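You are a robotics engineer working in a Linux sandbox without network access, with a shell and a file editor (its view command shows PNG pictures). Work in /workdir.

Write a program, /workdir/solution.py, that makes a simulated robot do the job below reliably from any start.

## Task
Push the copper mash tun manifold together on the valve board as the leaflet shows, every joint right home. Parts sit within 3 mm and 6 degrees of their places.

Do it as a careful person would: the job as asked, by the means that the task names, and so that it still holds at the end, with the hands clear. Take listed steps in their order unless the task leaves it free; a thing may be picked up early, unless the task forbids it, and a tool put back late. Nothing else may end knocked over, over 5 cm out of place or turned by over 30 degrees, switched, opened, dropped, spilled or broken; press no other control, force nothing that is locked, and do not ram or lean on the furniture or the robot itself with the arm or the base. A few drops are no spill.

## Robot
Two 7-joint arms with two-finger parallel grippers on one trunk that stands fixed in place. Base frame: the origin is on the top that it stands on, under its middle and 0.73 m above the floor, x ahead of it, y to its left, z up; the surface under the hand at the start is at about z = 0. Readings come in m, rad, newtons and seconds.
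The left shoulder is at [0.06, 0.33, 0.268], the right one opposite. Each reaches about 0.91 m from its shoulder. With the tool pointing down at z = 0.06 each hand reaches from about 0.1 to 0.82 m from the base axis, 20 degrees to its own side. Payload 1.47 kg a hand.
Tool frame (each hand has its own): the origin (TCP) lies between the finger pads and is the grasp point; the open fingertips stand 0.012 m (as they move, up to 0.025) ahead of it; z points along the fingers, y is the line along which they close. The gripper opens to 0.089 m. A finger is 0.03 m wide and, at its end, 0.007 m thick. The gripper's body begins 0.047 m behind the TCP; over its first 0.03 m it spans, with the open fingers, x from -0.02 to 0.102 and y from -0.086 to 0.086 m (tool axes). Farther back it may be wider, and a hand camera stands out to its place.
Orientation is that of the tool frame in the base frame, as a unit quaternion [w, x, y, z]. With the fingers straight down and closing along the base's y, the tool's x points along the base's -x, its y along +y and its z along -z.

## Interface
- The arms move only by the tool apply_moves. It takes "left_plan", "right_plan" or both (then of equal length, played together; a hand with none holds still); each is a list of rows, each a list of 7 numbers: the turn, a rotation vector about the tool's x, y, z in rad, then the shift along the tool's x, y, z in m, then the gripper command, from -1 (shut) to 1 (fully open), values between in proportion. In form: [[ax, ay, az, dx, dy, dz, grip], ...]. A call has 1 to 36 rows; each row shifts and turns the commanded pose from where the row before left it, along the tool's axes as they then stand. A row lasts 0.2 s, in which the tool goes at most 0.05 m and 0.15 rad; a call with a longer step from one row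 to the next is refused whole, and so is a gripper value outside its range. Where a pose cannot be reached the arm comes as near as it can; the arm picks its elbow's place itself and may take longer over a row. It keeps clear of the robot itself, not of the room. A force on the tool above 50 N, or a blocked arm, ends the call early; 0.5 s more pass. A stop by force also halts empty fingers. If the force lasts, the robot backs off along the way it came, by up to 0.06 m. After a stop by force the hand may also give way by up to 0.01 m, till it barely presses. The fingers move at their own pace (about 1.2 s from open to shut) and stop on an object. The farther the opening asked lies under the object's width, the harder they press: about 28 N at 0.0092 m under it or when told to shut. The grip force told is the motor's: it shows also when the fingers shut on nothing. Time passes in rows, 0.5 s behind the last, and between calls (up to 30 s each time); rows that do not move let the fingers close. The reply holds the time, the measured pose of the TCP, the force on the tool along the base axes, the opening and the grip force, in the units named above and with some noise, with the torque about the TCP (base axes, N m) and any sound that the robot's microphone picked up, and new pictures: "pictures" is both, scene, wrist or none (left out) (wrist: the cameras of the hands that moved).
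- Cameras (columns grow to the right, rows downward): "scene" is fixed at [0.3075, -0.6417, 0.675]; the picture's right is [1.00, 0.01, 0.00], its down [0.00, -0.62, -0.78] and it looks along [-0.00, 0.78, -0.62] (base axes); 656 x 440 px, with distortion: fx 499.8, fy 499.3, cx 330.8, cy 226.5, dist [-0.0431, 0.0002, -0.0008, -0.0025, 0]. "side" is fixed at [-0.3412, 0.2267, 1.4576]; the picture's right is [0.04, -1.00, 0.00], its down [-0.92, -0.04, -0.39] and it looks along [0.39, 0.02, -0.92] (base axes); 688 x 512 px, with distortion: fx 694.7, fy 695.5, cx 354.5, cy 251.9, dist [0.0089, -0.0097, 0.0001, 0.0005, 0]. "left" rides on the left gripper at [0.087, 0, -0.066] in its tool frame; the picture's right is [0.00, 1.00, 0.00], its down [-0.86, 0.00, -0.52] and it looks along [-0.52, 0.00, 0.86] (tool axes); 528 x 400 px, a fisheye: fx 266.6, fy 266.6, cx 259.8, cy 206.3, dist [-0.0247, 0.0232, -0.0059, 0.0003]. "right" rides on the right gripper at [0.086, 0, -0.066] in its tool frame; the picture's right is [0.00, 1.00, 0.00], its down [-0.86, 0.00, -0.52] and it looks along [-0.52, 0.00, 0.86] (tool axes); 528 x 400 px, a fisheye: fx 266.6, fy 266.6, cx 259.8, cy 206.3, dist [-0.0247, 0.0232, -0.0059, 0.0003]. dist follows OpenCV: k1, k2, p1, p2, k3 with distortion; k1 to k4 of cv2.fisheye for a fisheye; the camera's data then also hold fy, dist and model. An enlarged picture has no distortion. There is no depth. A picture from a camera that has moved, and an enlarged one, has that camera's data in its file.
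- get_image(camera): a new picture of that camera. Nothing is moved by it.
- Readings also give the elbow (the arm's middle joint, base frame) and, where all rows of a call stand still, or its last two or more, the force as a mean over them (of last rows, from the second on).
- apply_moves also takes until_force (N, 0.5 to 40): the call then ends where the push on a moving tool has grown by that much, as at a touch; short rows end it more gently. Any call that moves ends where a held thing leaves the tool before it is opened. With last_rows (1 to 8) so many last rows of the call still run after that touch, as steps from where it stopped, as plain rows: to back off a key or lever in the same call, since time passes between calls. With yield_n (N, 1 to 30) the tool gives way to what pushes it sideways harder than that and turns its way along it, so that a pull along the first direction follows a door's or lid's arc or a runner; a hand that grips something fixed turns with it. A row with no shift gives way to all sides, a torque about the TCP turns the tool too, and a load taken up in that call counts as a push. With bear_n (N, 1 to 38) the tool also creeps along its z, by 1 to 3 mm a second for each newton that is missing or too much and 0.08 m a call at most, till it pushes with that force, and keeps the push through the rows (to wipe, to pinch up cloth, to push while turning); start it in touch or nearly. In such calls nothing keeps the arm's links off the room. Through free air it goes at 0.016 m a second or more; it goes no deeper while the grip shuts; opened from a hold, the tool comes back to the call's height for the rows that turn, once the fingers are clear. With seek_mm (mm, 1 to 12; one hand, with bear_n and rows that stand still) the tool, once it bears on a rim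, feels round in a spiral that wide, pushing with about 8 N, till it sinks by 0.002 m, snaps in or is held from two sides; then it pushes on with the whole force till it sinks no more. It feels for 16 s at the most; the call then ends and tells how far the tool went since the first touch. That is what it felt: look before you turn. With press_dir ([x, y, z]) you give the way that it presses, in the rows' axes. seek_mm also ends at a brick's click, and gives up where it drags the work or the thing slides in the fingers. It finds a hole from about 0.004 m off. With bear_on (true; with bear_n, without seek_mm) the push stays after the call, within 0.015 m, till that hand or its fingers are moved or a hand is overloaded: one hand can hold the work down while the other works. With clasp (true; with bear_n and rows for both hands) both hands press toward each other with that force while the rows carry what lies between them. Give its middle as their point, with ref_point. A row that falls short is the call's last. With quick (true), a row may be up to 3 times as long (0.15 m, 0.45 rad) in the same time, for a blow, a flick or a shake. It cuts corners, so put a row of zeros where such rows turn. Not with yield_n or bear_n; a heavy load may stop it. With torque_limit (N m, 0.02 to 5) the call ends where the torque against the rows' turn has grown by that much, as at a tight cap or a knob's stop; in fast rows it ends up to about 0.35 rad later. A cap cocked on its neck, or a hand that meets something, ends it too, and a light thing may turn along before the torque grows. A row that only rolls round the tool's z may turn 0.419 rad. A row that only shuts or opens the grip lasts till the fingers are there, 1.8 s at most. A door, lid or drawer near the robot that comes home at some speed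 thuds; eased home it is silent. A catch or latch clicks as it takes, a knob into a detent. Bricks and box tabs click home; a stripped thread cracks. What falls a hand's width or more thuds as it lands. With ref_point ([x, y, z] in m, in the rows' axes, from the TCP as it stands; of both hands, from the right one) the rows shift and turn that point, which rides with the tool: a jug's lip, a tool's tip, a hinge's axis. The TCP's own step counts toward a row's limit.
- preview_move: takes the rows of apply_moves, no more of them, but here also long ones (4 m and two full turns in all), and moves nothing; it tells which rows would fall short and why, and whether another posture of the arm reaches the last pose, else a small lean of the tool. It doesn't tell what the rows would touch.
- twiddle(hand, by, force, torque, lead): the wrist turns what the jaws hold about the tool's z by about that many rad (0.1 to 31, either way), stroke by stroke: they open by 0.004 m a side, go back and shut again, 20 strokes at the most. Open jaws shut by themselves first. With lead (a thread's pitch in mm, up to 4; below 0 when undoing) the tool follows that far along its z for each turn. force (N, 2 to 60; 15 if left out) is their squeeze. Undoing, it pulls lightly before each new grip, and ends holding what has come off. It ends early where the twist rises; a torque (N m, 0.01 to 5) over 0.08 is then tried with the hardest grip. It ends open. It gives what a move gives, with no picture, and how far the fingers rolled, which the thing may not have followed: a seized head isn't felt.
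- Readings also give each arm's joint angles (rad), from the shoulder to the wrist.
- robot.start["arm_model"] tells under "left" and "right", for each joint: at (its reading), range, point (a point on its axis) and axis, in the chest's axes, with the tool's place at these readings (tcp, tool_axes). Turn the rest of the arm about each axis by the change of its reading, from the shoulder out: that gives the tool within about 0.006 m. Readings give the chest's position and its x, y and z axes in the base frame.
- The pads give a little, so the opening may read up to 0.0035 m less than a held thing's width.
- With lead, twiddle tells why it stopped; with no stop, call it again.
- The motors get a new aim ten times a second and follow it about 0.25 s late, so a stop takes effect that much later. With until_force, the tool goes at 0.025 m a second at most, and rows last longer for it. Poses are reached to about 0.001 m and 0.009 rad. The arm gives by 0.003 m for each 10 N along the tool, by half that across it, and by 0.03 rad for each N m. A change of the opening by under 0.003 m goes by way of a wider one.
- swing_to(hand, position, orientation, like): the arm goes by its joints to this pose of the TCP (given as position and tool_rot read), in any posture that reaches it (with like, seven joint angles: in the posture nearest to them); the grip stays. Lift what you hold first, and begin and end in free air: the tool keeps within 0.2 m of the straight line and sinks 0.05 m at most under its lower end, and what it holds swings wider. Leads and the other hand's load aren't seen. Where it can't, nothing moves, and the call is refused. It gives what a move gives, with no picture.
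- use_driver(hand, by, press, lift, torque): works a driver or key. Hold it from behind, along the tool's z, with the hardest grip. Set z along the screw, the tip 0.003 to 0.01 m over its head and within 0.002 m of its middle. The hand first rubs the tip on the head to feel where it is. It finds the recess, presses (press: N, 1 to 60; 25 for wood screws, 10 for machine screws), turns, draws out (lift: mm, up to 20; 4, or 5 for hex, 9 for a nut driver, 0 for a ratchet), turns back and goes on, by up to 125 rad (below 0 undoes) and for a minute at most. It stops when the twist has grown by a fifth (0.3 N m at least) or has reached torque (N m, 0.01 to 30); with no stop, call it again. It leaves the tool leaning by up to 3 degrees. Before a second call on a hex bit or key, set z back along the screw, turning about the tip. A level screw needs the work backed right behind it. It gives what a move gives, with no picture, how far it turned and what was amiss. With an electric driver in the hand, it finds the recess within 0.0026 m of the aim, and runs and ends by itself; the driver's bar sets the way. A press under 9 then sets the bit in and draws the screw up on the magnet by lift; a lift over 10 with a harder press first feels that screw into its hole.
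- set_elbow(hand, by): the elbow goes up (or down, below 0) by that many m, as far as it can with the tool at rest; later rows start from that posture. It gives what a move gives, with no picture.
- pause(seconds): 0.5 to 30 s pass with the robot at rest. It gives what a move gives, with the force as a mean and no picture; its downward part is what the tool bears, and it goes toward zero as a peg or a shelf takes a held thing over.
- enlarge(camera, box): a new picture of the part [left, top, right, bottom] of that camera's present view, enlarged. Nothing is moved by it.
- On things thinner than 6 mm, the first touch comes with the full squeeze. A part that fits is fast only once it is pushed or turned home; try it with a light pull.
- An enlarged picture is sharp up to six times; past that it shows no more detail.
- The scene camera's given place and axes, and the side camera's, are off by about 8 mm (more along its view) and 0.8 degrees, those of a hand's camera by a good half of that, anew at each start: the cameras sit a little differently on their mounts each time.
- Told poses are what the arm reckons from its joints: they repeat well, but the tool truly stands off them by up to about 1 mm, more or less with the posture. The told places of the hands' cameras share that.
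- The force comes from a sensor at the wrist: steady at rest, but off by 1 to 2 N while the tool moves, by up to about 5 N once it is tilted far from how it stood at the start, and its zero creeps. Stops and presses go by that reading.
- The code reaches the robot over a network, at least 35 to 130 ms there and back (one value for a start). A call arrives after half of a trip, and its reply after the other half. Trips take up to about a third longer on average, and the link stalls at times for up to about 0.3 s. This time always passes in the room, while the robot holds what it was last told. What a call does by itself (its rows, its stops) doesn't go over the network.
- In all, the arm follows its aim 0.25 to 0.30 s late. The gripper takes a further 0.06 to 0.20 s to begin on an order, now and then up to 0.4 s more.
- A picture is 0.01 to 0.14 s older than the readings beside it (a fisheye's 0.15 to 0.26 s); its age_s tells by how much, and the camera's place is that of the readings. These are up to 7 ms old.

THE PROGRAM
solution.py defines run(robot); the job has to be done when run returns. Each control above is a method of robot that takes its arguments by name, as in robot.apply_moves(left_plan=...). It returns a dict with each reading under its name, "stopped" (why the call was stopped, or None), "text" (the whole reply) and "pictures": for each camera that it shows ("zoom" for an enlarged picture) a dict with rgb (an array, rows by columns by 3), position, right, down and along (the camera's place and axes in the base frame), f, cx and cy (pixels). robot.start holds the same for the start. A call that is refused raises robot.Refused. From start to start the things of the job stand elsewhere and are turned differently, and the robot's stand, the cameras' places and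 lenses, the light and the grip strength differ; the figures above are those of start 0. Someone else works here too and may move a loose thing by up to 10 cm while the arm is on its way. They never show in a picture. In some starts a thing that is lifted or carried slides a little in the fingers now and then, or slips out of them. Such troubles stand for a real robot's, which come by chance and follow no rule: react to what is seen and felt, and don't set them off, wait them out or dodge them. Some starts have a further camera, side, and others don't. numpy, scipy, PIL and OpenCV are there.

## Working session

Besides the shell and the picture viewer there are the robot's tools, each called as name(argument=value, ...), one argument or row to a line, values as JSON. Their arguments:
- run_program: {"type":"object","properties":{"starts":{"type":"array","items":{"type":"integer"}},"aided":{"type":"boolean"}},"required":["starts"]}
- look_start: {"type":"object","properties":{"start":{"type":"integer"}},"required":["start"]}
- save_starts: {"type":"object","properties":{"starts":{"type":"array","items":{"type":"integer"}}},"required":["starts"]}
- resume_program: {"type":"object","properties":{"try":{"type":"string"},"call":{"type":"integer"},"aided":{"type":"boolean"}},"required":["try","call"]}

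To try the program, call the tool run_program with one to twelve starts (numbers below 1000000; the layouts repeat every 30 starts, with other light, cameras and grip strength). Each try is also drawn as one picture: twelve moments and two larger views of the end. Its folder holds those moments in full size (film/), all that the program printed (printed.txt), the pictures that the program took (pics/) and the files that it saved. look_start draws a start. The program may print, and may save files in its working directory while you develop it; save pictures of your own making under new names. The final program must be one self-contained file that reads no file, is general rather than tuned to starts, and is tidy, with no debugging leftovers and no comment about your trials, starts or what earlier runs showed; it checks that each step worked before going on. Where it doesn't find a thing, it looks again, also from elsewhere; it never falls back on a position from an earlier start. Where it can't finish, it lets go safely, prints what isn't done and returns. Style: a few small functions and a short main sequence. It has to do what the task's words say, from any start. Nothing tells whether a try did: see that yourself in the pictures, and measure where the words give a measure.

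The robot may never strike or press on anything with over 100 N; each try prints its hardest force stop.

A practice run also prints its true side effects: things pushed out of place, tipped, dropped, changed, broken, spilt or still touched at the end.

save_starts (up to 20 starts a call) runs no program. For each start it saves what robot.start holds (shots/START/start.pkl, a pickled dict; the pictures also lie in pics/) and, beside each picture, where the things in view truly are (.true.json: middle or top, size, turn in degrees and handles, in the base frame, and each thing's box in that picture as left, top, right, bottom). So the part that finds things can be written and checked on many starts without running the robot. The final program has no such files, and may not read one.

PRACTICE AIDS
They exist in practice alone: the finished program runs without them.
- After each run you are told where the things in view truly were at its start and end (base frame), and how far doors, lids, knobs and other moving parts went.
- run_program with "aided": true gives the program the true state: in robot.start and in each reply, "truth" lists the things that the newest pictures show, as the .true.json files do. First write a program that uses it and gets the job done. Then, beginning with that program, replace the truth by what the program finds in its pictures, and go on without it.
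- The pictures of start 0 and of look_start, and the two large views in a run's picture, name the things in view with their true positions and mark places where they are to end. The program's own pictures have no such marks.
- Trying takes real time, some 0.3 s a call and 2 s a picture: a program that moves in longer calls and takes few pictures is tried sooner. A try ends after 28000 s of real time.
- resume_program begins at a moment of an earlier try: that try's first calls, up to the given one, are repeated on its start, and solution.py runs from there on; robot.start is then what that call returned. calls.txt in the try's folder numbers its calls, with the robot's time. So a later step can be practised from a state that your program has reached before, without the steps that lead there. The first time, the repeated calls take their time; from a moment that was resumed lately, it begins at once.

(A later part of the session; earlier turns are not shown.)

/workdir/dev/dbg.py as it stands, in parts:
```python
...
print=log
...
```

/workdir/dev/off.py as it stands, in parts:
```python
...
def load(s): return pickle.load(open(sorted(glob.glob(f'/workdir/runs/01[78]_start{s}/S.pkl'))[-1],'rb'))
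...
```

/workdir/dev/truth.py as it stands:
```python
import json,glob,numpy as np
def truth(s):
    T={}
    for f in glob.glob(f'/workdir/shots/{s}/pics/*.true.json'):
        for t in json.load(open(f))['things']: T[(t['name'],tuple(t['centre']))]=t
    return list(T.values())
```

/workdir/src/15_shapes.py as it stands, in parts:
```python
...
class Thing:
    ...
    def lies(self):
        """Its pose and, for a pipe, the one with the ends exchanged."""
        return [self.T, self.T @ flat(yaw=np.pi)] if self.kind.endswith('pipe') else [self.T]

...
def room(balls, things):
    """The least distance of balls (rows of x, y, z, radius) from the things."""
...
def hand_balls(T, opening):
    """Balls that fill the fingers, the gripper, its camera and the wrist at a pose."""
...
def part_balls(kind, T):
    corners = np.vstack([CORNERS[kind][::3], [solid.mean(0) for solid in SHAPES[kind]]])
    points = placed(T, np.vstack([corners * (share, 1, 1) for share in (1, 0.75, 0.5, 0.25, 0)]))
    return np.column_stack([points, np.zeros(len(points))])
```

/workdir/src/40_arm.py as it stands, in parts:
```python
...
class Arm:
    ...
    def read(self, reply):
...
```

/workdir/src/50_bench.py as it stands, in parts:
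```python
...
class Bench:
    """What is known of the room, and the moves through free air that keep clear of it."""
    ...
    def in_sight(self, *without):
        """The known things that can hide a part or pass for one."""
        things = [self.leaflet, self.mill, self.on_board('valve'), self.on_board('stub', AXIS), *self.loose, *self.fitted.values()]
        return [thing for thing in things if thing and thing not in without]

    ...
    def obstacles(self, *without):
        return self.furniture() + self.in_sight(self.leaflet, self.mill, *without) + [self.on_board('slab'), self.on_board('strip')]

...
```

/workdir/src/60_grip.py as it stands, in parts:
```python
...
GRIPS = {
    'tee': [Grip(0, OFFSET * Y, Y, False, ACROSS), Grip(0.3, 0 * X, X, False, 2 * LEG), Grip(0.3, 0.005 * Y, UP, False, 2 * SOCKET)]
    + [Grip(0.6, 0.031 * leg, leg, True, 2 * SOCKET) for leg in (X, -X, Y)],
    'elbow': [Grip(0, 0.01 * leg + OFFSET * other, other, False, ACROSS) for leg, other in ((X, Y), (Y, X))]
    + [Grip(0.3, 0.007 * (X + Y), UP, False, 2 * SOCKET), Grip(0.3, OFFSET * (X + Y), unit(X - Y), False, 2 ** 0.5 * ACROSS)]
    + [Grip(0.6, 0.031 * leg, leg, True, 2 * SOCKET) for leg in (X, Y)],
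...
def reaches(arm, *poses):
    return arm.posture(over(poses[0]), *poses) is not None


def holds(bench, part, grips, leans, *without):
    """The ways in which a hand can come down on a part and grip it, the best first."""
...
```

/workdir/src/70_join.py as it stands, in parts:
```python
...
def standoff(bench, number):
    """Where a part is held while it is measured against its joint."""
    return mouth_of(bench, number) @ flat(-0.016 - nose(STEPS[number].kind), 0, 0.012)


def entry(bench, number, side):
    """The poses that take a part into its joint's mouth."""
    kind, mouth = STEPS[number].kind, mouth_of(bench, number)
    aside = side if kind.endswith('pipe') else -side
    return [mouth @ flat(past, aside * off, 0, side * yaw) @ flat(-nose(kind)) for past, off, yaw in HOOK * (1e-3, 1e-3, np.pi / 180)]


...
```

```bash
cd /workdir && cat src/90*.py dev/dbg.py dev/off.py dev/sum.sh dev/ed.py dev/t27.py
```

```text
# ---------------------------------------------------------------- the job

ATTEMPTS, BUMPS = 25, 3             # without a further part being fitted; in all
ROUGH, FINE = 0.003, 0.0015         # the faults that are put up with on the way and at the end


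def next_part(bench, number):
    """The loose part for a step that is nearest to hand; the table is searched anew if none is known."""
    kind, seat = STEPS[number].kind, bench.seat(number)
    for x, shift in ((0.33, 0), (0.25, 0.1), (0.42, -0.1), (None, None)):
        if parts := [part for part in bench.loose if part.kind == kind]:
            return min(parts, key=lambda part: apart(part.T, seat) - bench.above_board(part.place) + 0.2 * bench.tries(part))
        if x:
            bench.survey(x, shift)
    raise Trouble(f'no loose {kind} is in sight')


def bring_on(bench, sought, number):
    """Bring a part one stage on toward a step's seat: out into the open, onto the board, or into its joint."""
    part, due = bench.examine(sought), number == bench.missing()[0]
    if not part:
        print(f'The {sought.kind} is not where it was seen.')
        if bench.tries(sought) == 1:
            bench.scan(0.3, sought.place[1])
    elif joined := due and [T for T in part.lies() if bench.in_joint(number, T)]:
        bench.loose.remove(part)
        bench.fitted[number] = Thing(part.kind, flat(*part.place[:2], bench.seat(number)[2, 3], heading_of(joined[0])))
    elif way := due and bench.lies_ready(part) and plan_join(bench, part, number):
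        join(bench, part, number, way)
    elif way := plan_fetch(bench, part, number):
        fetch(bench, part, *way)
    elif way := plan_shove(bench, part):
        shove(bench, part, *way)
    else:
        raise OutOfReach(f'no grip on the {part.kind} is free')


def advance(bench, attempts):
    """Do the next thing that the manifold needs. Tells whether it is whole and was found true all over."""
    missing = bench.missing()
    if not missing:
        return not any([put_right(bench, number, FINE + 0.0001 * min(attempts, 5)) for number in bench.telling()])
    if crooked := [number for number in bench.telling() if bench.fault(number) > ROUGH]:
        put_right(bench, crooked[0], ROUGH)
        return False
    part = next_part(bench, missing[0])
    strays = [other for other in bench.loose if other is not part and bench.in_the_way(other, missing[0])]
    if strays:
        bring_on(bench, strays[0], max((step for step in missing if STEPS[step].kind == strays[0].kind), default=missing[-1]))
    else:
        bring_on(bench, part, missing[0])
    return False


def empty_hand(bench, arm):
    """Set down what a hand still holds after a setback."""
    cargo, arm.cargo = arm.cargo, None
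    if cargo:
        arm.move(arm.aim, arm.aim, arm.aim)
        if arm.holds():
            arm.cargo = cargo
            put_back(bench, arm)
        else:
            arm.let_go()


def recover(bench):
    """After a setback, look afresh at everything near the place where it happened."""
    place = bench.busy.now[:3, 3]
    at_board = bench.above_board(place, 0.025)
    empty_hand(bench, bench.busy)
    if at_board:
        bench.find_board()
    bench.scan(0.33, place[1])
    for number in bench.telling() if at_board else ():
        bench.measure(number)


def prepare(bench):
    bench.leaflet = find_leaflet(bench.find_board(), bench.centre())
    bench.arms = sorted(bench.arms, key=lambda arm: arm.distance(bench.centre()))
    for arm in bench.both:
        arm.wall = bench.centre()[1] + ELBOW_ROOM
    bench.calibrate(bench.arms[0])
    try:
        bench.calibrate(bench.arms[1])
    except Trouble:
        bench.arms = bench.arms[:1]
    bench.survey()


def assemble(bench):
    most, attempts = 0, 0
    while attempts < ATTEMPTS and sum(arm.bumps for arm in bench.both) < BUMPS:
        try:
            if advance(bench, attempts):
                return
        except Trouble as trouble:
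            print(f'With {len(bench.fitted)} parts fitted: {trouble}.')
            with suppress(Trouble):
                recover(bench)
        attempts += 1
        if len(bench.fitted) > most:
            most, attempts, bench.misses, bench.visits = len(bench.fitted), 0, [], []
    raise Trouble('the next part could not be fitted' if most < len(STEPS) else 'the manifold could not be set true')


def run(robot):
    bench = Bench(robot)
    try:
        prepare(bench)
        assemble(bench)
        print('The manifold is together, with every part measured at its place.')
    except (Trouble, robot.Refused) as trouble:
        print(f'Not done: {trouble}. {len(bench.fitted)} of {len(STEPS)} parts are fitted.')
    for arm in bench.both:
        with suppress(Trouble, robot.Refused):
            empty_hand(bench, arm)
            bench.park(arm)

# ================= dev wrapper
import pickle,time,os,traceback,builtins
np.set_printoptions(precision=4,suppress=True,linewidth=200)
D=dict(t=0,truth=[],n=0,calls=0,t0=time.time())
def log(*a):
    with open('log.txt','a') as f: builtins.print(f"[{D['calls']} {D['t']:.0f}s]",*a,file=f)
print=log
def mm(v): return np.round(np.asarray(v)*1e3,1)
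class Spy:
    def __init__(s,r): s._r=r; s.start=r.start; s.Refused=r.Refused; s.note(r.start); D['start']=r.start
    def note(s,r):
        D['t']=r.get('time',D['t']); t=r.get('truth')
        if t: D['truth']=t.get('things',t) if isinstance(t,dict) else t
        for t in D['truth']:
            if t['name']=='valve board': D['board']=true_T(t)
    def __getattr__(s,n):
        f=getattr(s._r,n)
        def g(**k):
            D['calls']+=1
            if D['calls']>globals().get('MAXCALLS',1900): raise RuntimeError('too many calls')
            try: r=f(**k)
            except s.Refused as e: log('  REFUSED',n,str(e)[:200]); raise
            s.note(r)
            if 'short' in r['text'][:400] : log('  text',n,r['text'][:400].split(chr(10))[0])
            if r.get('stopped'): log('  stop:',r['stopped'].replace('apply_moves stopped','').replace('the force on the tool changed by as much as was asked','FORCE').split(';')[0][:110])
            return r
        return g
def true_T(t):
    kind=t['name'].replace('copper ',''); yaw=t['yaw']+{'tee':180,'elbow':180,'short pipe':0,'valve board':180}.get(kind,90)
    T=flat(*t['centre'],np.radians(yaw))
    if kind=='valve board': return at_height(T,BOARD_TOP)@flat(0.0546,-0.0796)
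    return T@flat(-0.00875*(kind=='elbow'),-0.00875*(kind in FITTINGS))
def versus(p):
    c=placed(p.T,(0.00875*(p.kind=='elbow'),0.00875*(p.kind in FITTINGS),0))
    if not D['truth']: return ''
    t=min(D['truth'],key=lambda t:norm(np.array(t['centre'])-c))
    return f"| {t['name']} err {mm(c-t['centre'])} dyaw {(np.degrees(heading_of(p.T)-heading_of(true_T(t)))+180)%360-180:.1f} ttilt {t['tilt']}"
def show(p): return f"{p.kind} {p.place.round(4)} yaw {np.degrees(heading_of(p.T)):.0f} tilt {np.degrees(p.tilt):.1f} q {getattr(p,'quality',0):.2f} {versus(p)}" if p else None
def draw(v,things,tag):
    im=v.rgb[...,::-1].copy()
    for t in things:
        p,n=v.outline(t.solids(),[],0.005 if t.kind=='board' else 0.001)
        for x,y in v.pixels(p): cv2.circle(im,(int(x*16),int(y*16)),10,(0,255,0),-1,cv2.LINE_AA,4)
    os.makedirs('dbg',exist_ok=True); cv2.imwrite(f"dbg/{D['calls']:04d}_{tag}.jpg",im)
def wrap(owner,name,after):
    f=owner[name] if isinstance(owner,dict) else getattr(owner,name)
    def g(*a,**k):
        t=time.process_time(); r=f(*a,**k); after(r,time.process_time()-t,*a,**k); return r
    owner.__setitem__(name,g) if isinstance(owner,dict) else setattr(owner,name,g)
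def _rec(r,dt,views,point,reach,others):
    if r or dt>0.1: log(f'  recognise{len(views)} {dt:.1f}s',show(r) or point.round(3))
    if (len(views)>1 and r) or (not r and dt>0.3): draw(views[0],[r] if r else [],'rec' if r else 'rec0')
    if len(views)>1 and (r.quality<0.78 if r else dt>1): pickle.dump(([{k:x for k,x in v.__dict__.items() if k not in('logs','redness','brightness','blind')} for v in views],point,reach,[(o.kind,o.T) for o in others]),open(f"dbg/{D['calls']:04d}_rec{'' if r else '0'}.pkl",'wb'))
wrap(globals(),'recognise',_rec)
def _cal(r,dt,b,arm):
    t=[t for t in D['truth'] if t['name']=='valve board']
    log('calibrated',arm.name,mm(arm.mount),'board',b.board.place,np.degrees(heading_of(b.board.T)).round(2),'err',t and mm(b.board.place-true_T(t[0])[:3,3]),'leaflet',b.leaflet.place)
wrap(Bench,'calibrate',_cal)
def _fly(r,dt,b,arm,goal):
    q=arm.posture(goal)
    if q is not None and np.abs(q-arm.joints).max()>0.25: log('  posture differs',arm.name,q.round(2),arm.joints.round(2))
wrap(Bench,'fly',_fly)
def _con(r,dt,thing,view,others,*a,**k):
    t=Thing(thing.kind,thing.T); g,n=refine(t,[view],PLANAR,[o for o in others if o is not thing],(0.8,))[0]
    log('  confirmed',r,thing.kind,f'{g*1e3:.0f}/{n*1e3:.0f} {dt:.1f}s',versus(thing) if thing.kind in PARTS else '')
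    if not r or g<0.7*n: draw(view,[thing],'con_'+thing.kind[:4])
wrap(globals(),'confirmed',_con)
wrap(globals(),'wrong_way_round',lambda r,dt,c,v:r and (log('  WRONG WAY'),draw(v,[c],'way')))
def board_truth():
    return D.get('board')
def table(b):
    B=board_truth(); out=[]
    if B is not None: B=flat(*placed(B,(-0.0546,0.0796,0)),heading_of(b.board.T))@flat(0.0546,-0.0796)
    for n,p in sorted(b.fitted.items()):
        if n not in b.telling(): continue
        t=min(D['truth'],key=lambda t:apart(true_T(t),p.T)) if D['truth'] else None
        s=f"{n}:{mm(b.drift(n)@b.board.T[:3,:2])}"
        if t and B is not None and apart(true_T(t),p.T)<0.012:
            s+=f"T{mm((inv(B)@true_T(t)-STEPS[n].seat)[:2,3])}"
        out.append(s)
    return ' '.join(out).replace('[ ','[').replace('  ',' ')
def checkpoint(b):
    arms={a.name:{k:v for k,v in a.__dict__.items() if k not in('robot','fisheye','cargo')} for a in b.both}
    th=lambda t:(t.kind,t.T)
    os.makedirs('ck',exist_ok=True)
    pickle.dump(dict(arms=arms,order=[a.name for a in b.arms],board=th(b.board),leaflet=th(b.leaflet),mill=b.mill and th(b.mill),loose=[th(t) for t in b.loose],fitted={n:th(t) for n,t in b.fitted.items()},start=D['start'],calls=D['calls']),open(f"ck/{D['calls']}.pkl",'wb'))
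def _join(r,dt,b,part,n,j): log('JOINED',n,j.hold.arm.name,j.side,round(j.cost,2),table(b)); checkpoint(b)
wrap(globals(),'join',_join)
def _fetch(r,dt,b,part,hold,T): log('FETCHED',part.kind,(inv(b.board.T)@b.loose[-1].T)[:3,3]); checkpoint(b)
wrap(globals(),'fetch',_fetch)
wrap(globals(),'plan_fetch',lambda r,dt,b,part,n:log(f'  plan {dt:.1f}s',r and f'{r[0].arm.name} cost {r[0].cost:.2f} w {r[0].width:.3f} z {r[0].T[:3,2].round(2)} lay z {r[1][:3,2].round(2)}'))
wrap(globals(),'shove',lambda r,dt,b,part,arm,s,g:log('SHOVED',arm.name,part.kind,part.place,(g-s)[:3,3],s[:3,2]))
def _prep(r,dt,b): log('PREPARED',[a.name for a in b.arms],len(b.loose),'mill',b.mill and (b.mill.place-b.centre()).round(3)); checkpoint(b)
wrap(globals(),'prepare',_prep)
if 'RESUME' in globals():
    ck=pickle.load(open(RESUME,'rb')); _init=Bench.__init__
    def init(b,robot):
        now=robot.start; robot.start=ck['start']; _init(b,robot); robot.start=now; D['start']=ck['start']; D['calls']=ck['calls']
        for a in b.both: a.__dict__.update(ck['arms'][a.name]); a.still=False
        b.arms=[a for n in ck['order'] for a in b.both if a.name==n]
        b.board,b.leaflet=Thing(*ck['board']),Thing(*ck['leaflet']); b.mill=ck.get('mill') and Thing(*ck['mill']); b.loose=[Thing(*t) for t in ck['loose']]; b.fitted={n:Thing(*t) for n,t in ck['fitted'].items()}
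    Bench.__init__=init; prepare=lambda b:None
def _pr(r,dt,b,n,tol):
    if r: log('ADJUSTED',n,'fault',mm(b.fault(n)),table(b)); checkpoint(b)
wrap(globals(),'put_right',_pr)
wrap(Bench,'measure',lambda r,dt,b,n:log('  measured',n,mm(b.drift(n)@b.board.T[:3,:2]),'fault',mm(b.fault(n)),b.busy.name))
def _car(r,dt,b,arm,goal):
    q=arm.posture(arm.now)
    log(f'  carried {dt:.1f}s','' if q is None or np.abs(q-arm.joints).max()<0.3 else f'posture differs {q.round(2)} {arm.joints.round(2)}')
wrap(globals(),'carry',_car)
def _asm(r,dt,b):
    log('FINISHED',table(b))
    B=board_truth()
    if B is not None:
        B=flat(*placed(B,(-0.0546,0.0796,0)),heading_of(b.board.T))@flat(0.0546,-0.0796); b.busy.robot.get_image(camera='scene')
        E=[(min(apart(true_T(t),B@s.seat) for t in D['truth'] if t['name'].endswith(s.kind))) for s in STEPS]
        log('TRUE errors',mm(E),'worst',mm(max(E)))
wrap(globals(),'assemble',_asm)
def _creep(r,dt,arm,*poses,**k):
    if k.get('until_force') and (arm.cargo or apart(poses[-1],arm.now)>0.002): log('    creep miss',mm((inv(poses[-1])@arm.now)[:3,3]),'F',(arm.now[:3,:3].T@arm.force).round(1))
wrap(Arm,'creep',_creep)
_run=run
def run(robot):
    try: _run(Spy(robot))
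    except Exception: log(traceback.format_exc())
    log('END real',round(time.time()-D['t0']),'cpu',round(time.process_time()))
import glob,pickle,sys,os,time
for f in sorted(glob.glob('/workdir/src/[0-9]*.py')): exec(compile(open(f).read(),f,'exec'))
np.set_printoptions(precision=4,suppress=True,linewidth=170)
def load(s): return pickle.load(open(sorted(glob.glob(f'/workdir/runs/01[78]_start{s}/S.pkl'))[-1],'rb'))
sys.path.insert(0,'/workdir/dev')
from truth import truth
def view(d,m): 
    T=d['now'] if 'now' in d else pose(d['p'],d['R'])
    return View(d['pic'],m,[placed(T,s) for s in hand_solids(d['gap'])])
def boardT(s):
    b=[t for t in truth(s) if t['name']=='valve board'][0]; y=np.radians(b['yaw']+180); T=flat(*b['centre'][:2],BOARD_TOP,y)
    return T@flat(0.0546,-0.0796)
def calib(s,S,h,tags=('first','cal','survey')):
    m=np.zeros(6); V=[view(d,m) for d in S if d['hand']==h and d['tag'] in tags]
    b=Thing('board',boardT(s)); q=refine(b,V,PLANAR,reaches=(12,10,8,6,4,3,2,2,1.5,1.5),mount=m)
    return m,b,V,q
import json
def pic(f):
    d=json.load(open(f+'.json')); d['rgb']=cv2.imread(f+'.png')[...,::-1].copy(); return d
def draw(v,things,k=1,others=()):
    im=cv2.resize(v.rgb[...,::-1].copy(),None,fx=k,fy=k,interpolation=cv2.INTER_CUBIC)
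    for t in things:
        p,n=v.outline(t.solids(),[],0.005 if t.kind=='board' else 0.0007)
        for x,y in (v.pixels(p)+0.5)*k-0.5: cv2.circle(im,(int(x*16),int(y*16)),12,(0,255,0),-1,cv2.LINE_AA,4)
    return im
def sheet_of(ims,cols,size,out='/tmp/m.png'):
    cells=[]
    for im in ims:
        k=size/max(im.shape[:2]); im=cv2.resize(im,None,fx=k,fy=k,interpolation=cv2.INTER_AREA); c=np.zeros((size,size,3),np.uint8); c[:im.shape[0],:im.shape[1]]=im[:size,:size]; cells.append(c)
    while len(cells)%cols: cells.append(np.zeros_like(cells[0]))
    cv2.imwrite(out,np.vstack([np.hstack(cells[i:i+cols]) for i in range(0,len(cells),cols)]))
for d in runs/$1_start*; do echo "== $d"; grep -E "With [0-9]+ parts|ADJUSTED|TRUE|Error|END|SHOVED|Not done|REFUSED|not where|WRONG" $d/log.txt | sed -E 's/(ADJUSTED [0-9]+ fault [0-9.]+).*/\1/; s/ [0-9]+s\]/]/; s/With ([0-9]+) parts fitted: /#\1 /; s/REFUSED.*/REF/' | cut -c1-130 | tr '\n' ';' | sed 's/;\[/ [/g'; echo; done
def sub(f,a,b,n=1):
    s=open(f).read(); assert s.count(a)>=1,(f,a); assert n!=1 or s.count(a)==1,(f,a,s.count(a)); open(f,'w').write(s.replace(a,b))
def cut(f,start,end,new):
    s=open(f).read(); i=s.index(start); j=s.index(end,i+1) if end else len(s); open(f,'w').write(s[:i]+new+s[j:])
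HEAD,GEO,SHP,CAM,FIT,ARM,BEN,GRP,JOI,MAIN=['src/'+n+'.py' for n in '00_head 10_geometry 15_shapes 20_camera 30_fit 40_arm 50_bench 60_grip 70_join 90_main'.split()]
DBG='dev/dbg.py'
import re,sys,numpy as np,collections
np.set_printoptions(precision=2,suppress=True)
for r in sys.argv[1:]:
    L=open(r+'/log.txt').read().split('\n'); E=collections.defaultdict(list); F=collections.defaultdict(list)
    yaw=np.radians(float(re.search(r'board \[.*?\] (\S+) err',[l for l in L if 'calibrated' in l][0])[1])); R=np.array([[np.cos(yaw),np.sin(yaw)],[-np.sin(yaw),np.cos(yaw)]])
    for a,b in zip(L,L[1:]):
        m=re.search(r'confirmed True (.*?) \d+/.* err \[(.*?)\]',a)
        if m and 'measured' in b: E[m[1]].append(R@np.array(m[2].split(),float)[:2])
    last={}
    for l in L:
        if 'JOINED' in l or 'ADJ' in l or 'FINI' in l:
            for n,a,b in re.findall(r'(\d+):\[([^]]*)\]T\[([^]]*)\]',l):
                n=int(n)
                if last.get(n)!=a: F['tee' if n<7 and n%2==0 else 'short' if n<7 else 'drill' if n<11 else 'cap'].append(np.array(b.split(),float)-np.array(a.split(),float)-(0.8,-0.56*(n>6)))
                last[n]=a
    print(r,'meas-true (base):',{k:np.mean(v,0) for k,v in E.items()}); print('    true-meas (board):',{k:np.median(v,0) for k,v in F.items()})
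```

```bash
cd /workdir && cat dev/t11.py dev/t24.py dev/pic.py dev/mont.py; ls runs/033_start8/ck; head -c 9000 runs/033_start8/log.txt | tail -c 6000
```

```text
exec(open('/workdir/dev/off.py').read())
def true_T(t):
    kind=t['name'].replace('copper ',''); yaw=t['yaw']+{'tee':180,'elbow':180,'short pipe':0,'valve board':180}.get(kind,90)
    T=flat(*t['centre'],np.radians(yaw))
    return T@flat(-0.00875*(kind=='elbow'),-0.00875*(kind in FITTINGS))
def bench_of(s):
    class R: start=pickle.load(open(f'/workdir/shots/{s}/start.pkl','rb'))
    b=Bench(R); b.board=Thing('board',boardT(s)); c=b.centre(); b.leaflet=Thing('leaflet',flat(0.53,c[1]))
    for a in b.both: a.wall=c[1]+ELBOW_ROOM
    b.arms=sorted(b.both,key=lambda a:a.distance(c))
    b.loose=[Thing(t['name'].replace('copper ',''),true_T(t)) for t in truth(s) if t['name']!='valve board']
    return b
if __name__=='__main__':
  for s in range(20):
    b=bench_of(s)
    for p in b.loose:
        h=next(holds(b,p,GRIPS[p.kind],(0,0.3,-0.3,0.55,-0.55,-0.7,0.8,1.05)),None); r=min(a.distance(p.place) for a in b.both)
        if not h or h.cost>1.3 or r<0.135: print(s,len(b.loose),p.kind,p.place.round(3),'r',r.round(3),h and (h.arm.name,h.arm.distance(p.place).round(2),round(h.cost,2),'lean',np.arcsin(h.T[2,0]).round(2),'j4',h.arm.posture(h.T)[3].round(2)))
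exec(open('/workdir/dev/off.py').read())
import re
def shots(r):
    L=[l.split() for l in open(r+'/calls.txt')]; calls=[int(l[0]) for l in L if l[-1] in('enlarge','get_image')]
    files=sorted((f for f in glob.glob(r+'/pics/*.png') if int(os.path.basename(f).split('_')[0])>0),key=lambda f:int(os.path.basename(f).split('_')[0]))
    return dict(zip(calls,[f[:-4] for f in files]))
def first_ck(r): return pickle.load(open(sorted(glob.glob(r+'/ck/*.pkl'),key=lambda f:int(f.split('/')[-1][:-4]))[0],'rb'))
def ratio(cap,v):
    facing=unit(v.eye-cap.place)@cap.T[:3,0]
    end=placed(cap.T,grid([np.sign(facing)*0.0108],(-0.004,0,0.004),(-0.004,0,0.004)))
    body=v.brightness[v.cover(cap.solids())>0]
    return facing,np.median(v.sample(v.brightness,end[None]))/np.percentile(body,85)
if __name__=='__main__':
  for r in sys.argv[1:]:
    S=shots(r); ck=first_ck(r); seen=set(); out=[]
    for l in open(r+'/log.txt'):
        m=re.match(r'\[(\d+) .*recognise2 .*s stop end \[(.*?)\] yaw (\S+) tilt (\S+) q .* err \[(.*?)\] dyaw (\S+)',l)
        if not m or abs(float(m[6]))>5: continue
        c=int(m[1]); p=np.array(m[2].split(),float)-np.array(m[5].split(),float)/1e3
        if tuple(p.round(2))+(m[3][:-1],) in seen: continue
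        seen.add(tuple(p.round(2))+(m[3][:-1],))
        ks=sorted(S); i=int(np.argmin(abs(np.array(ks)-c))); s=''
        for k in ks[i-1:i+3]:
            if 'zoom' not in S[k]: continue
            v=View(pic(S[k]),ck['arms']['left']['mount']); cap=Thing('stop end',flat(*p,np.radians(float(m[3]))))
            if not confirmed(cap,v,[]): continue
            f,q=ratio(cap,v); a=refine(Thing(cap.kind,cap.T),[v],PLANAR)[0]; b=refine(Thing(cap.kind,cap.T@flat(yaw=np.pi)),[v],PLANAR)[0]
            s+=f' | f {f:5.2f} ratio {q:.2f} fit {a[0]/a[1]:.2f} rev {b[0]/b[1]:.2f}'
        print(c,s)
# usage: pic.py rundir call... -> picture files taken by those calls
import sys,glob,os
d=sys.argv[1]; L=[l.split() for l in open(d+'/calls.txt')]
shots=[int(l[0]) for l in L if l[-1] in('enlarge','get_image')]
files=sorted((f for f in glob.glob(d+'/pics/*.png') if int(os.path.basename(f).split('_')[0])>0),key=lambda f:int(os.path.basename(f).split('_')[0]))
assert len(shots)==len(files),(len(shots),len(files))
print(*[files[min(range(len(shots)),key=lambda i:abs(shots[i]-int(c)))] for c in sys.argv[2:]])
import sys,cv2,numpy as np,glob
# usage: mont.py out cols size files...
out=sys.argv[1]; cols=int(sys.argv[2]); S=int(sys.argv[3]); fs=sys.argv[4:]
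ims=[]
for f in fs:
    i=cv2.imread(f); k=S/max(i.shape[:2]); i=cv2.resize(i,None,fx=k,fy=k,interpolation=cv2.INTER_AREA if k<1 else cv2.INTER_CUBIC)
    ims.append((f,i))
H=max(i.shape[0] for f,i in ims); W=max(i.shape[1] for f,i in ims)
rows=(len(ims)+cols-1)//cols
M=np.zeros((rows*H,cols*W,3),np.uint8)
for n,(f,i) in enumerate(ims):
    y,x=n//cols*H,n%cols*W; M[y:y+i.shape[0],x:x+i.shape[1]]=i
    cv2.putText(M,f.split('/')[-1][:-4],(x+3,y+14),0,0.45,(0,255,255),1)
cv2.imwrite(out,M)
100.pkl
126.pkl
162.pkl
186.pkl
212.pkl
238.pkl
263.pkl
288.pkl
314.pkl
339.pkl
365.pkl
390.pkl
416.pkl
441.pkl
467.pkl
493.pkl
519.pkl
546.pkl
573.pkl
600.pkl
627.pkl
653.pkl
679.pkl
704.pkl
730.pkl
756.pkl
782.pkl
808.pkl
.2 -0.3 -0.7] dyaw 0.1 ttilt 0
[98 130s]   recognise1 0.8s drilled pipe [0.408  0.2182 0.0164] yaw 91 tilt 3.3 q 0.86 | drilled pipe err [-0.  -0.8 -0.6] dyaw 1.1 ttilt 12
[98 130s]   recognise1 4.2s [0.408 0.218 0.017]
[99 130s]   recognise1 0.5s stop end [0.5    0.1409 0.0111] yaw 124 tilt 1.1 q 0.96 | stop end err [ 1.  -1.1 -2.9] dyaw 0.9 ttilt 0
[100 130s]   recognise1 0.5s stop end [0.174  0.2305 0.017 ] yaw 80 tilt 1.3 q 0.92 | stop end err [ 1.  -0.5  3. ] dyaw -0.7 ttilt 0
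[100 130s] PREPARED ['right', 'left'] 15 mill [-0.    -0.568  0.029]
[107 146s]   recognise2 1.2s tee [ 0.1425 -0.2421  0.0119] yaw 52 tilt 0.7 q 0.90 | copper tee err [-1.3  0.3 -2.1] dyaw -0.2 ttilt 0
[107 146s]   plan 1.3s right cost 0.86 w 0.044 z [-0.32 -0.42 -0.85] lay z [ 0.01  0.53 -0.85]
[113 159s]   confirmed True tee 177/230 0.0s | copper tee err [-2.6 -3.1 -2.1] dyaw 0.3 ttilt 0
[123 176s]   carried 0.1s posture differs [-0.07 -0.18  0.    2.82  0.89  0.76  0.77] [ 0.33 -0.2  -0.41  2.83  0.81  0.7   0.83]
[124 179s]   stop: stopped in row 10 (right hand): FORCE
[126 181s] FETCHED tee [-0.0727  0.0625  0.0129]
[132 186s]   recognise2 1.4s tee [ 0.3371 -0.2522  0.0289] yaw -91 tilt 1.2 q 0.90 | copper tee err [-1.1  0.6 -2.3] dyaw -0.3 ttilt 0
[139 194s]   confirmed True tee 232/274 0.0s | copper tee err [-0.9 -0.2 -0.2] dyaw -0.4 ttilt 0
[149 206s]   carried 0.0s 
[152 208s]   confirmed True tee 120/133 0.0s | copper tee err [ 0.1 -0.3 -0. ] dyaw -0.1 ttilt 0
[152 208s]   confirmed True stub 40/41 0.1s 
[155 216s]     creep miss [-0.9  0.2 -0.5] F [-1.  -2.2  0.4]
[156 218s]   stop: stopped in row 9 (right hand): FORCE
[156 218s]     creep miss [-2.8  0.4 -0.9] F [ 0.5  0.3 -0.4]
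[162 223s]   confirmed True tee 200/235 0.3s | copper tee err [-0.8  0.5 -0.4] dyaw 0.4 ttilt 0
[162 223s]   measured 0 [-2.2 -0. ] fault 2.2 right
[162 223s] JOINED 0 right -1 1.28 0:[-2.2 -0. ]T[-2.2 -0.2]
[168 228s]   recognise2 1.0s short pipe [ 0.3902 -0.5548  0.0203] yaw 163 tilt 4.6 q 0.89 | short pipe err [-0.8  0.2  0.3] dyaw 2.1 ttilt 0
[168 228s]   plan 52.9s right cost 0.23 w 0.022 z [-0. -0. -1.] lay z [ 0.    0.08 -1.  ]
[173 264s]   confirmed True short pipe 119/158 0.0s | short pipe err [ 0.6 -0.   0.3] dyaw -0.6 ttilt 0
[183 281s]   carried 0.1s 
[184 283s]   stop: stopped in row 10 (right hand): FORCE
[186 286s] FETCHED short pipe [-0.0376  0.0614  0.0116]
[192 291s]   recognise2 1.1s short pipe [ 0.3399 -0.2866  0.0269] yaw -91 tilt 1.0 q 0.90 | short pipe err [-0.1 -0.6 -1.1] dyaw -0.0 ttilt 25
[192 291s]   plan 52.8s right cost 0.87 w 0.022 z [ 0. -0. -1.] lay z [ 0.  0. -1.]
[199 325s]   confirmed True short pipe 132/158 0.0s | short pipe err [-0.   0.1  0.5] dyaw 0.5 ttilt 25
[209 338s]   carried 0.0s 
[210 340s]   stop: stopped in row 10 (right hand): FORCE
[212 343s] FETCHED short pipe [-0.0387  0.062   0.011 ]
[218 348s]   recognise2 1.1s short pipe [ 0.3226 -0.2861  0.028 ] yaw 88 tilt 1.9 q 0.89 | short pipe err [-0.4 -0.1 -0. ] dyaw 178.7 ttilt 40
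[218 348s]   plan 52.9s right cost 0.87 w 0.022 z [ 0. -0. -1.] lay z [-0.  0. -1.]
[225 385s]   confirmed True short pipe 135/158 0.0s | short pipe err [-0.6 -1.1  0.5] dyaw 179.7 ttilt 40
[235 402s]   carried 0.2s posture differs [ 0.02 -0.32  0.    2.93 -0.    0.53 -1.54] [ 0.65 -0.4  -0.74  2.91 -0.5   0.59 -1.19]
[236 404s]   stop: stopped in row 10 (right hand): FORCE
[238 407s] FETCHED short pipe [-0.0002  0.0627  0.0112]
[238 407s]   posture differs right [ 0.02 -0.6   0.    2.8  -0.    0.95 -1.55] [ 0.6  -0.71 -0.57  2.79 -0.43  1.02 -1.18]
[243 410s]   recognise2 1.1s short pipe [ 0.3352 -0.3246  0.0275] yaw 89 tilt 1.8 q 0.89 | short pipe err [-0.8 -0.6 -0.5] dyaw 0.1 ttilt 34
[243 410s]   plan 53.8s right cost 0.87 w 0.022 z [ 0. -0. -1.] lay z [-0.  0. -1.]
[250 448s]   confirmed True short pipe 128/158 0.0s | short pipe err [-0.8 -1.1  0.5] dyaw 0.0 ttilt 34
[260 464s]   carried 0.2s posture differs [ 0.02 -0.32  0.    2.93 -0.    0.53 -1.53] [ 0.58 -0.38 -0.66  2.91 -0.44  0.58 -1.23]
[261 467s]   stop: stopped in row 10 (right hand): FORCE
[263 470s] FETCHED short pipe [0.0001 0.0625 0.0109]
[263 470s]   posture differs right [ 0.02 -0.6   0.    2.8  -0.    0.95 -1.55] [ 0.54 -0.69 -0.52  2.79 -0.38  1.01 -1.22]
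[268 473s]   recognise2 1.2s short pipe [ 0.336  -0.3241  0.0274] yaw -92 tilt 2.4 q 0.89 | short pipe err [ 0.  -0.1 -0.6] dyaw -0.8 ttilt 34
[268 473s]   plan 55.6s right cost 0.87 w 0.022 z [ 0. -0. -1.] lay z [ 0.  0. -1.]
[275 508s]   confirmed True short pipe 130/158 0.0s | short pipe err [-0.4  0.9  0.5] dyaw -0.6 ttilt 34
[285 520s]   carried 0.0s 
[286 522s]   stop: stopped in row 10 (right hand): FORCE
[288 525s] FETCHED short pipe [-0.0015  0.0624  0.0112]
[294 530s]   recognise2 1.1s short pipe [ 0.3361 -0.3243  0.0283] yaw -92 tilt 2.1 q 0.92 | short pipe err [ 0.1 -0.3  0.3] dyaw -1.2 ttilt 34
[294 530s]   plan 58.4s right cost 0.93 w 0.046 z [ 0.  0. -1.] lay z [ 0.  0. -1.]
[301 566s]   confirmed True short pipe 141/158 0.0s | short pipe err [ 0.2 -0.3  0.5] dyaw -0.3 ttilt 34
[311 578s]   carried 0.0s 
[312 580s]   stop: stopped in row 10 (right hand): FORCE
[314 583s] FETCHED short pipe [-0.0368  0.0625  0.011 ]
[319 586s]   recognise2 1.0s short pipe [ 0.3364 -0.2879  0.0282] yaw 90 tilt 4.7 q 0.90 | short pipe err [0.4 0.1 0.2] dyaw -177.7 ttilt 34
[319 586s]   plan 54.7s right cost 0.93 w 0.046 z [-0. -0. -1.] lay z [ 0.  0. -1.]
[326 620s]   confirmed True short pipe 135/158 0.0s | short pipe err [0.6 0.2 0.5] dyaw -179.8 ttilt 34
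[336 637s]   carried 0.1s posture differs [ 0.28 -0.26  0.    2.89 -0.    0.51 -2.83] [ 0.77 -0.3  -0.55  2.88 -0.31  0.53 -2.62]
[337 639s]   stop: stopped in row 10 (right hand): FORCE
[339 642s] FETCHED short pipe [-0.0752  0.0624  0.0112]
[345 646s]   recognise2 1.0s short pipe [ 0.3377 -0.249   0.0278] yaw 90 tilt 3.9 q 0.92 | short pipe err [-0.3 -0.  -0.2] dyaw 1.2 ttilt 34
[345 646s]   plan 57.3s right cost 0.87 w 0.022 z [ 0. -0. -1.] lay z [-0.  0. -1.]
[352 685s]   con
```

```bash
cd /workdir && cat > dev/ckb.py <<'E'
exec(open('/workdir/dev/off.py').read())
def bench_ck(f):
    ck=pickle.load(open(f,'rb'))
    class R: start=ck['start']
    b=Bench(R)
    for a in b.both: a.__dict__.update(ck['arms'][a.name])
    b.arms=[a for n in ck['order'] for a in b.both if a.name==n]
    b.board,b.leaflet=Thing(*ck['board']),Thing(*ck['leaflet']); b.mill=ck.get('mill') and Thing(*ck['mill']); b.loose=[Thing(*t) for t in ck['loose']]; b.fitted={n:Thing(*t) for n,t in ck['fitted'].items()}
    return b
E
cat > dev/t30.py <<'E'
exec(open('/workdir/dev/ckb.py').read())
b=bench_ck('runs/033_start8/ck/186.pkl'); part=b.loose[-1]; n=1
print(b.board.T, part.T, b.fitted[0].T)
for p in b.loose: print(p.kind,(inv(b.board.T)@p.T)[:3,3])
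seat=b.seat(n); things=b.obstacles(part)
others=[t for t in b.in_sight(part,b.fitted.get(0)) if t.kind!='stub']
print({s:min(room(part_balls(part.kind,T),others) for T in entry(b,n,s)) for s in (1,-1)})
for lie in part.lies():
    for hold in holds(b,Thing(part.kind,lie),GRIPS[part.kind][:1],(0,0.25,0.5,-0.25),part):
        rel=inv(lie)@hold.T
        for side in (1,-1):
            poses=[T@rel for T in [standoff(b,n),*entry(b,n,side),seat]]
            print(hold.arm.name,round(hold.cost,2),side,[round(room(hand_balls(T,hold.opening),things)*1e3,1) for T in poses],reaches(hold.arm,*poses))
E
python3 dev/t30.py | head -70
```

```text
[[-0.0192  0.9998 -0.      0.273 ]
 [-0.9998 -0.0192 -0.     -0.3221]
 [-0.      0.      1.      0.0175]
 [ 0.      0.      0.      1.    ]] [[-0.0184  0.9998 -0.0007  0.3351]
 [-0.9998 -0.0184  0.0012 -0.2857]
 [ 0.0012  0.0007  1.      0.0291]
 [ 0.      0.      0.      1.    ]] [[-0.0108  0.9999  0.      0.2735]
 [-0.9999 -0.0108  0.     -0.3204]
 [ 0.     -0.      1.      0.0306]
 [ 0.      0.      0.      1.    ]]
tee [ 0.3469  0.239  -0.0055]
elbow [ 0.2695 -0.1537 -0.0061]
short pipe [ 0.2225  0.2466 -0.004 ]
short pipe [0.319  0.0813 0.0013]
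tee [ 0.1093 -0.2101 -0.0015]
drilled pipe [-0.3036 -0.1422 -0.0126]
drilled pipe [-0.2622  0.0891 -0.0055]
drilled pipe [-0.4281  0.106   0.0098]
stop end [-0.3188  0.2409 -0.0034]
stop end [-0.3874  0.0238  0.0048]
drilled pipe [-0.5429  0.1246 -0.0011]
stop end [-0.4673  0.218  -0.0064]
stop end [-0.5506 -0.1096 -0.0005]
short pipe [-0.0376  0.0614  0.0116]
{1: 0.03, -1: 0.03}
right 1.04 1 [np.float64(17.8), np.float64(5.8), np.float64(5.8), np.float64(5.8), np.float64(5.8), np.float64(5.8), np.float64(5.8), np.float64(5.8), np.float64(1.4)] False
right 1.04 -1 [np.float64(17.8), np.float64(5.8), np.float64(5.8), np.float64(5.8), np.float64(5.8), np.float64(5.8), np.float64(5.8), np.float64(5.8), np.float64(1.4)] False
right 1.04 1 [np.float64(17.8), np.float64(5.8), np.float64(5.8), np.float64(5.8), np.float64(5.8), np.float64(5.8), np.float64(5.8), np.float64(5.8), np.float64(1.4)] False
right 1.04 -1 [np.float64(17.8), np.float64(5.8), np.float64(5.8), np.float64(5.8), np.float64(5.8), np.float64(5.8), np.float64(5.8), np.float64(5.8), np.float64(1.4)] False
right 1.38 1 [np.float64(16.8), np.float64(4.8), np.float64(4.8), np.float64(4.8), np.float64(4.8), np.float64(4.8), np.float64(4.8), np.float64(4.8), np.float64(0.8)] False
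right 1.38 -1 [np.float64(16.8), np.float64(4.8), np.float64(4.8), np.float64(4.8), np.float64(4.8), np.float64(4.8), np.float64(4.8), np.float64(4.8), np.float64(0.8)] False
right 1.38 1 [np.float64(16.8), np.float64(4.8), np.float64(4.8), np.float64(4.8), np.float64(4.8), np.float64(4.8), np.float64(4.8), np.float64(4.8), np.float64(0.8)] False
right 1.38 -1 [np.float64(16.8), np.float64(4.8), np.float64(4.8), np.float64(4.8), np.float64(4.8), np.float64(4.8), np.float64(4.8), np.float64(4.8), np.float64(0.8)] False
right 1.38 1 [np.float64(16.8), np.float64(4.8), np.float64(4.8), np.float64(4.8), np.float64(4.8), np.float64(4.8), np.float64(4.8), np.float64(4.8), np.float64(0.9)] False
right 1.38 -1 [np.float64(16.8), np.float64(4.8), np.float64(4.8), np.float64(4.8), np.float64(4.8), np.float64(4.8), np.float64(4.8), np.float64(4.8), np.float64(0.9)] True
right 1.38 1 [np.float64(16.8), np.float64(4.8), np.float64(4.8), np.float64(4.8), np.float64(4.8), np.float64(4.8), np.float64(4.8), np.float64(4.8), np.float64(0.9)] False
right 1.38 -1 [np.float64(16.8), np.float64(4.8), np.float64(4.8), np.float64(4.8), np.float64(4.8), np.float64(4.8), np.float64(4.8), np.float64(4.8), np.float64(0.9)] True
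right 1.58 1 [np.float64(16.8), np.float64(4.8), np.float64(4.8), np.float64(4.8), np.float64(4.8), np.float64(4.8), np.float64(4.8), np.float64(4.8), np.float64(3.3)] False
right 1.58 -1 [np.float64(16.8), np.float64(4.8), np.float64(4.8), np.float64(4.8), np.float64(4.8), np.float64(4.8), np.float64(4.8), np.float64(4.8), np.float64(3.3)] False
right 1.58 1 [np.float64(16.8), np.float64(4.8), np.float64(4.8), np.float64(4.8), np.float64(4.8), np.float64(4.8), np.float64(4.8), np.float64(4.8), np.float64(0.9)] True
right 1.58 -1 [np.float64(16.8), np.float64(4.8), np.float64(4.8), np.float64(4.8), np.float64(4.8), np.float64(4.8), np.float64(4.8), np.float64(4.8), np.float64(0.9)] True
left 2.06 1 [np.float64(17.8), np.float64(5.8), np.float64(5.8), np.float64(5.8), np.float64(5.8), np.float64(5.8), np.float64(5.8), np.float64(5.8), np.float64(1.4)] False
left 2.06 -1 [np.float64(17.8), np.float64(5.8), np.float64(5.8), np.float64(5.8), np.float64(5.8), np.float64(5.8), np.float64(5.8), np.float64(5.8), np.float64(1.4)] True
left 2.06 1 [np.float64(17.8), np.float64(5.8), np.float64(5.8), np.float64(5.8), np.float64(5.8), np.float64(5.8), np.float64(5.8), np.float64(5.8), np.float64(1.4)] True
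left 2.06 -1 [np.float64(17.8), np.float64(5.8), np.float64(5.8), np.float64(5.8), np.float64(5.8), np.float64(5.8), np.float64(5.8), np.float64(5.8), np.float64(1.4)] True
left 2.07 1 [np.float64(16.8), np.float64(4.8), np.float64(4.8), np.float64(4.8), np.float64(4.8), np.float64(4.8), np.float64(4.8), np.float64(4.8), np.float64(0.9)] True
left 2.07 -1 [np.float64(16.8), np.float64(4.8), np.float64(4.8), np.float64(4.8), np.float64(4.8), np.float64(4.8), np.float64(4.8), np.float64(4.8), np.float64(0.9)] True
left 2.1 1 [np.float64(16.8), np.float64(4.8), np.float64(4.8), np.float64(4.8), np.float64(4.8), np.float64(4.8), np.float64(4.8), np.float64(4.8), np.float64(0.9)] False
left 2.1 -1 [np.float64(16.8), np.float64(4.8), np.float64(4.8), np.float64(4.8), np.float64(4.8), np.float64(4.8), np.float64(4.8), np.float64(4.8), np.float64(0.9)] True
left 2.1 1 [np.float64(16.8), np.float64(4.8), np.float64(4.8), np.float64(4.8), np.float64(4.8), np.float64(4.8), np.float64(4.8), np.float64(4.8), np.float64(0.9)] True
left 2.1 -1 [np.float64(16.8), np.float64(4.8), np.float64(4.8), np.float64(4.8), np.float64(4.8), np.float64(4.8), np.float64(4.8), np.float64(4.8), np.float64(0.9)] True
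right 1.18 1 [np.float64(17.8), np.float64(5.8), np.float64(5.8), np.float64(5.8), np.float64(5.8), np.float64(5.8), np.float64(5.8), np.float64(5.8), np.float64(1.4)] False
right 1.18 -1 [np.float64(17.8), np.float64(5.8), np.float64(5.8), np.float64(5.8), np.float64(5.8), np.float64(5.8), np.float64(5.8), np.float64(5.8), np.float64(1.4)] False
right 1.18 1 [np.float64(17.8), np.float64(5.8), np.float64(5.8), np.float64(5.8), np.float64(5.8), np.float64(5.8), np.float64(5.8), np.float64(5.8), np.float64(1.4)] False
right 1.18 -1 [np.float64(17.8), np.float64(5.8), np.float64(5.8), np.float64(5.8), np.float64(5.8), np.float64(5.8), np.float64(5.8), np.float64(5.8), np.float64(1.4)] False
right 1.37 1 [np.float64(16.8), np.float64(4.8), np.float64(4.8), np.float64(4.8), np.float64(4.8), np.float64(4.8), np.float64(4.8), np.float64(4.8), np.float64(0.8)] False
right 1.37 -1 [np.float64(16.8), np.float64(4.8), np.float64(4.8), np.float64(4.8), np.float64(4.8), np.float64(4.8), np.float64(4.8), np.float64(4.8), np.float64(0.8)] False
right 1.37 1 [np.float64(16.8), np.float64(4.8), np.float64(4.8), np.float64(4.8), np.float64(4.8), np.float64(4.8), np.float64(4.8), np.float64(4.8), np.float64(0.8)] False
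right 1.37 -1 [np.float64(16.8), np.float64(4.8), np.float64(4.8), np.float64(4.8), np.float64(4.8), np.float64(4.8), np.float64(4.8), np.float64(4.8), np.float64(0.8)] False
right 1.39 1 [np.float64(16.8), np.float64(4.8), np.float64(4.8), np.float64(4.8), np.float64(4.8), np.float64(4.8), np.float64(4.8), np.float64(4.8), np.float64(0.9)] False
right 1.39 -1 [np.float64(16.8), np.float64(4.8), np.float64(4.8), np.float64(4.8), np.float64(4.8), np.float64(4.8), np.float64(4.8), np.float64(4.8), np.float64(0.9)] True
right 1.39 1 [np.float64(16.8), np.float64(4.8), np.float64(4.8), np.float64(4.8), np.float64(4.8), np.float64(4.8), np.float64(4.8), np.float64(4.8), np.float64(0.9)] False
right 1.39 -1 [np.float64(16.8), np.float64(4.8), np.float64(4.8), np.float64(4.8), np.float64(4.8), np.float64(4.8), np.float64(4.8), np.float64(4.8), np.float64(0.9)] True
right 1.57 1 [np.float64(16.8), np.float64(4.8), np.float64(4.8), np.float64(4.8), np.float64(4.8), np.float64(4.8), np.float64(4.8), np.float64(4.8), np.float64(3.3)] False
right 1.57 -1 [np.float64(16.8), np.float64(4.8), np.float64(4.8), np.float64(4.8), np.float64(4.8), np.float64(4.8), np.float64(4.8), np.float64(4.8), np.float64(3.3)] False
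right 1.58 1 [np.float64(16.8), np.float64(4.8), np.float64(4.8), np.float64(4.8), np.float64(4.8), np.float64(4.8), np.float64(4.8), np.float64(4.8), np.float64(0.9)] True
right 1.58 -1 [np.float64(16.8), np.float64(4.8), np.float64(4.8), np.float64(4.8), np.float64(4.8), np.float64(4.8), np.float64(4.8), np.float64(4.8), np.float64(0.9)] True
left 2.19 1 [np.float64(16.8), np.float64(4.8), np.float64(4.8), np.float64(4.8), np.float64(4.8), np.float64(4.8), np.float64(4.8), np.float64(4.8), np.float64(3.3)] False
left 2.19 -1 [np.float64(16.8), np.float64(4.8), np.float64(4.8), np.float64(4.8), np.float64(4.8), np.float64(4.8), np.float64(4.8), np.float64(4.8), np.float64(3.3)] False
left 2.23 1 [np.float64(16.8), np.float64(4.8), np.float64(4.8), np.float64(4.8), np.float64(4.8), np.float64(4.8), np.float64(4.8), np.float64(4.8), np.float64(0.8)] False
```

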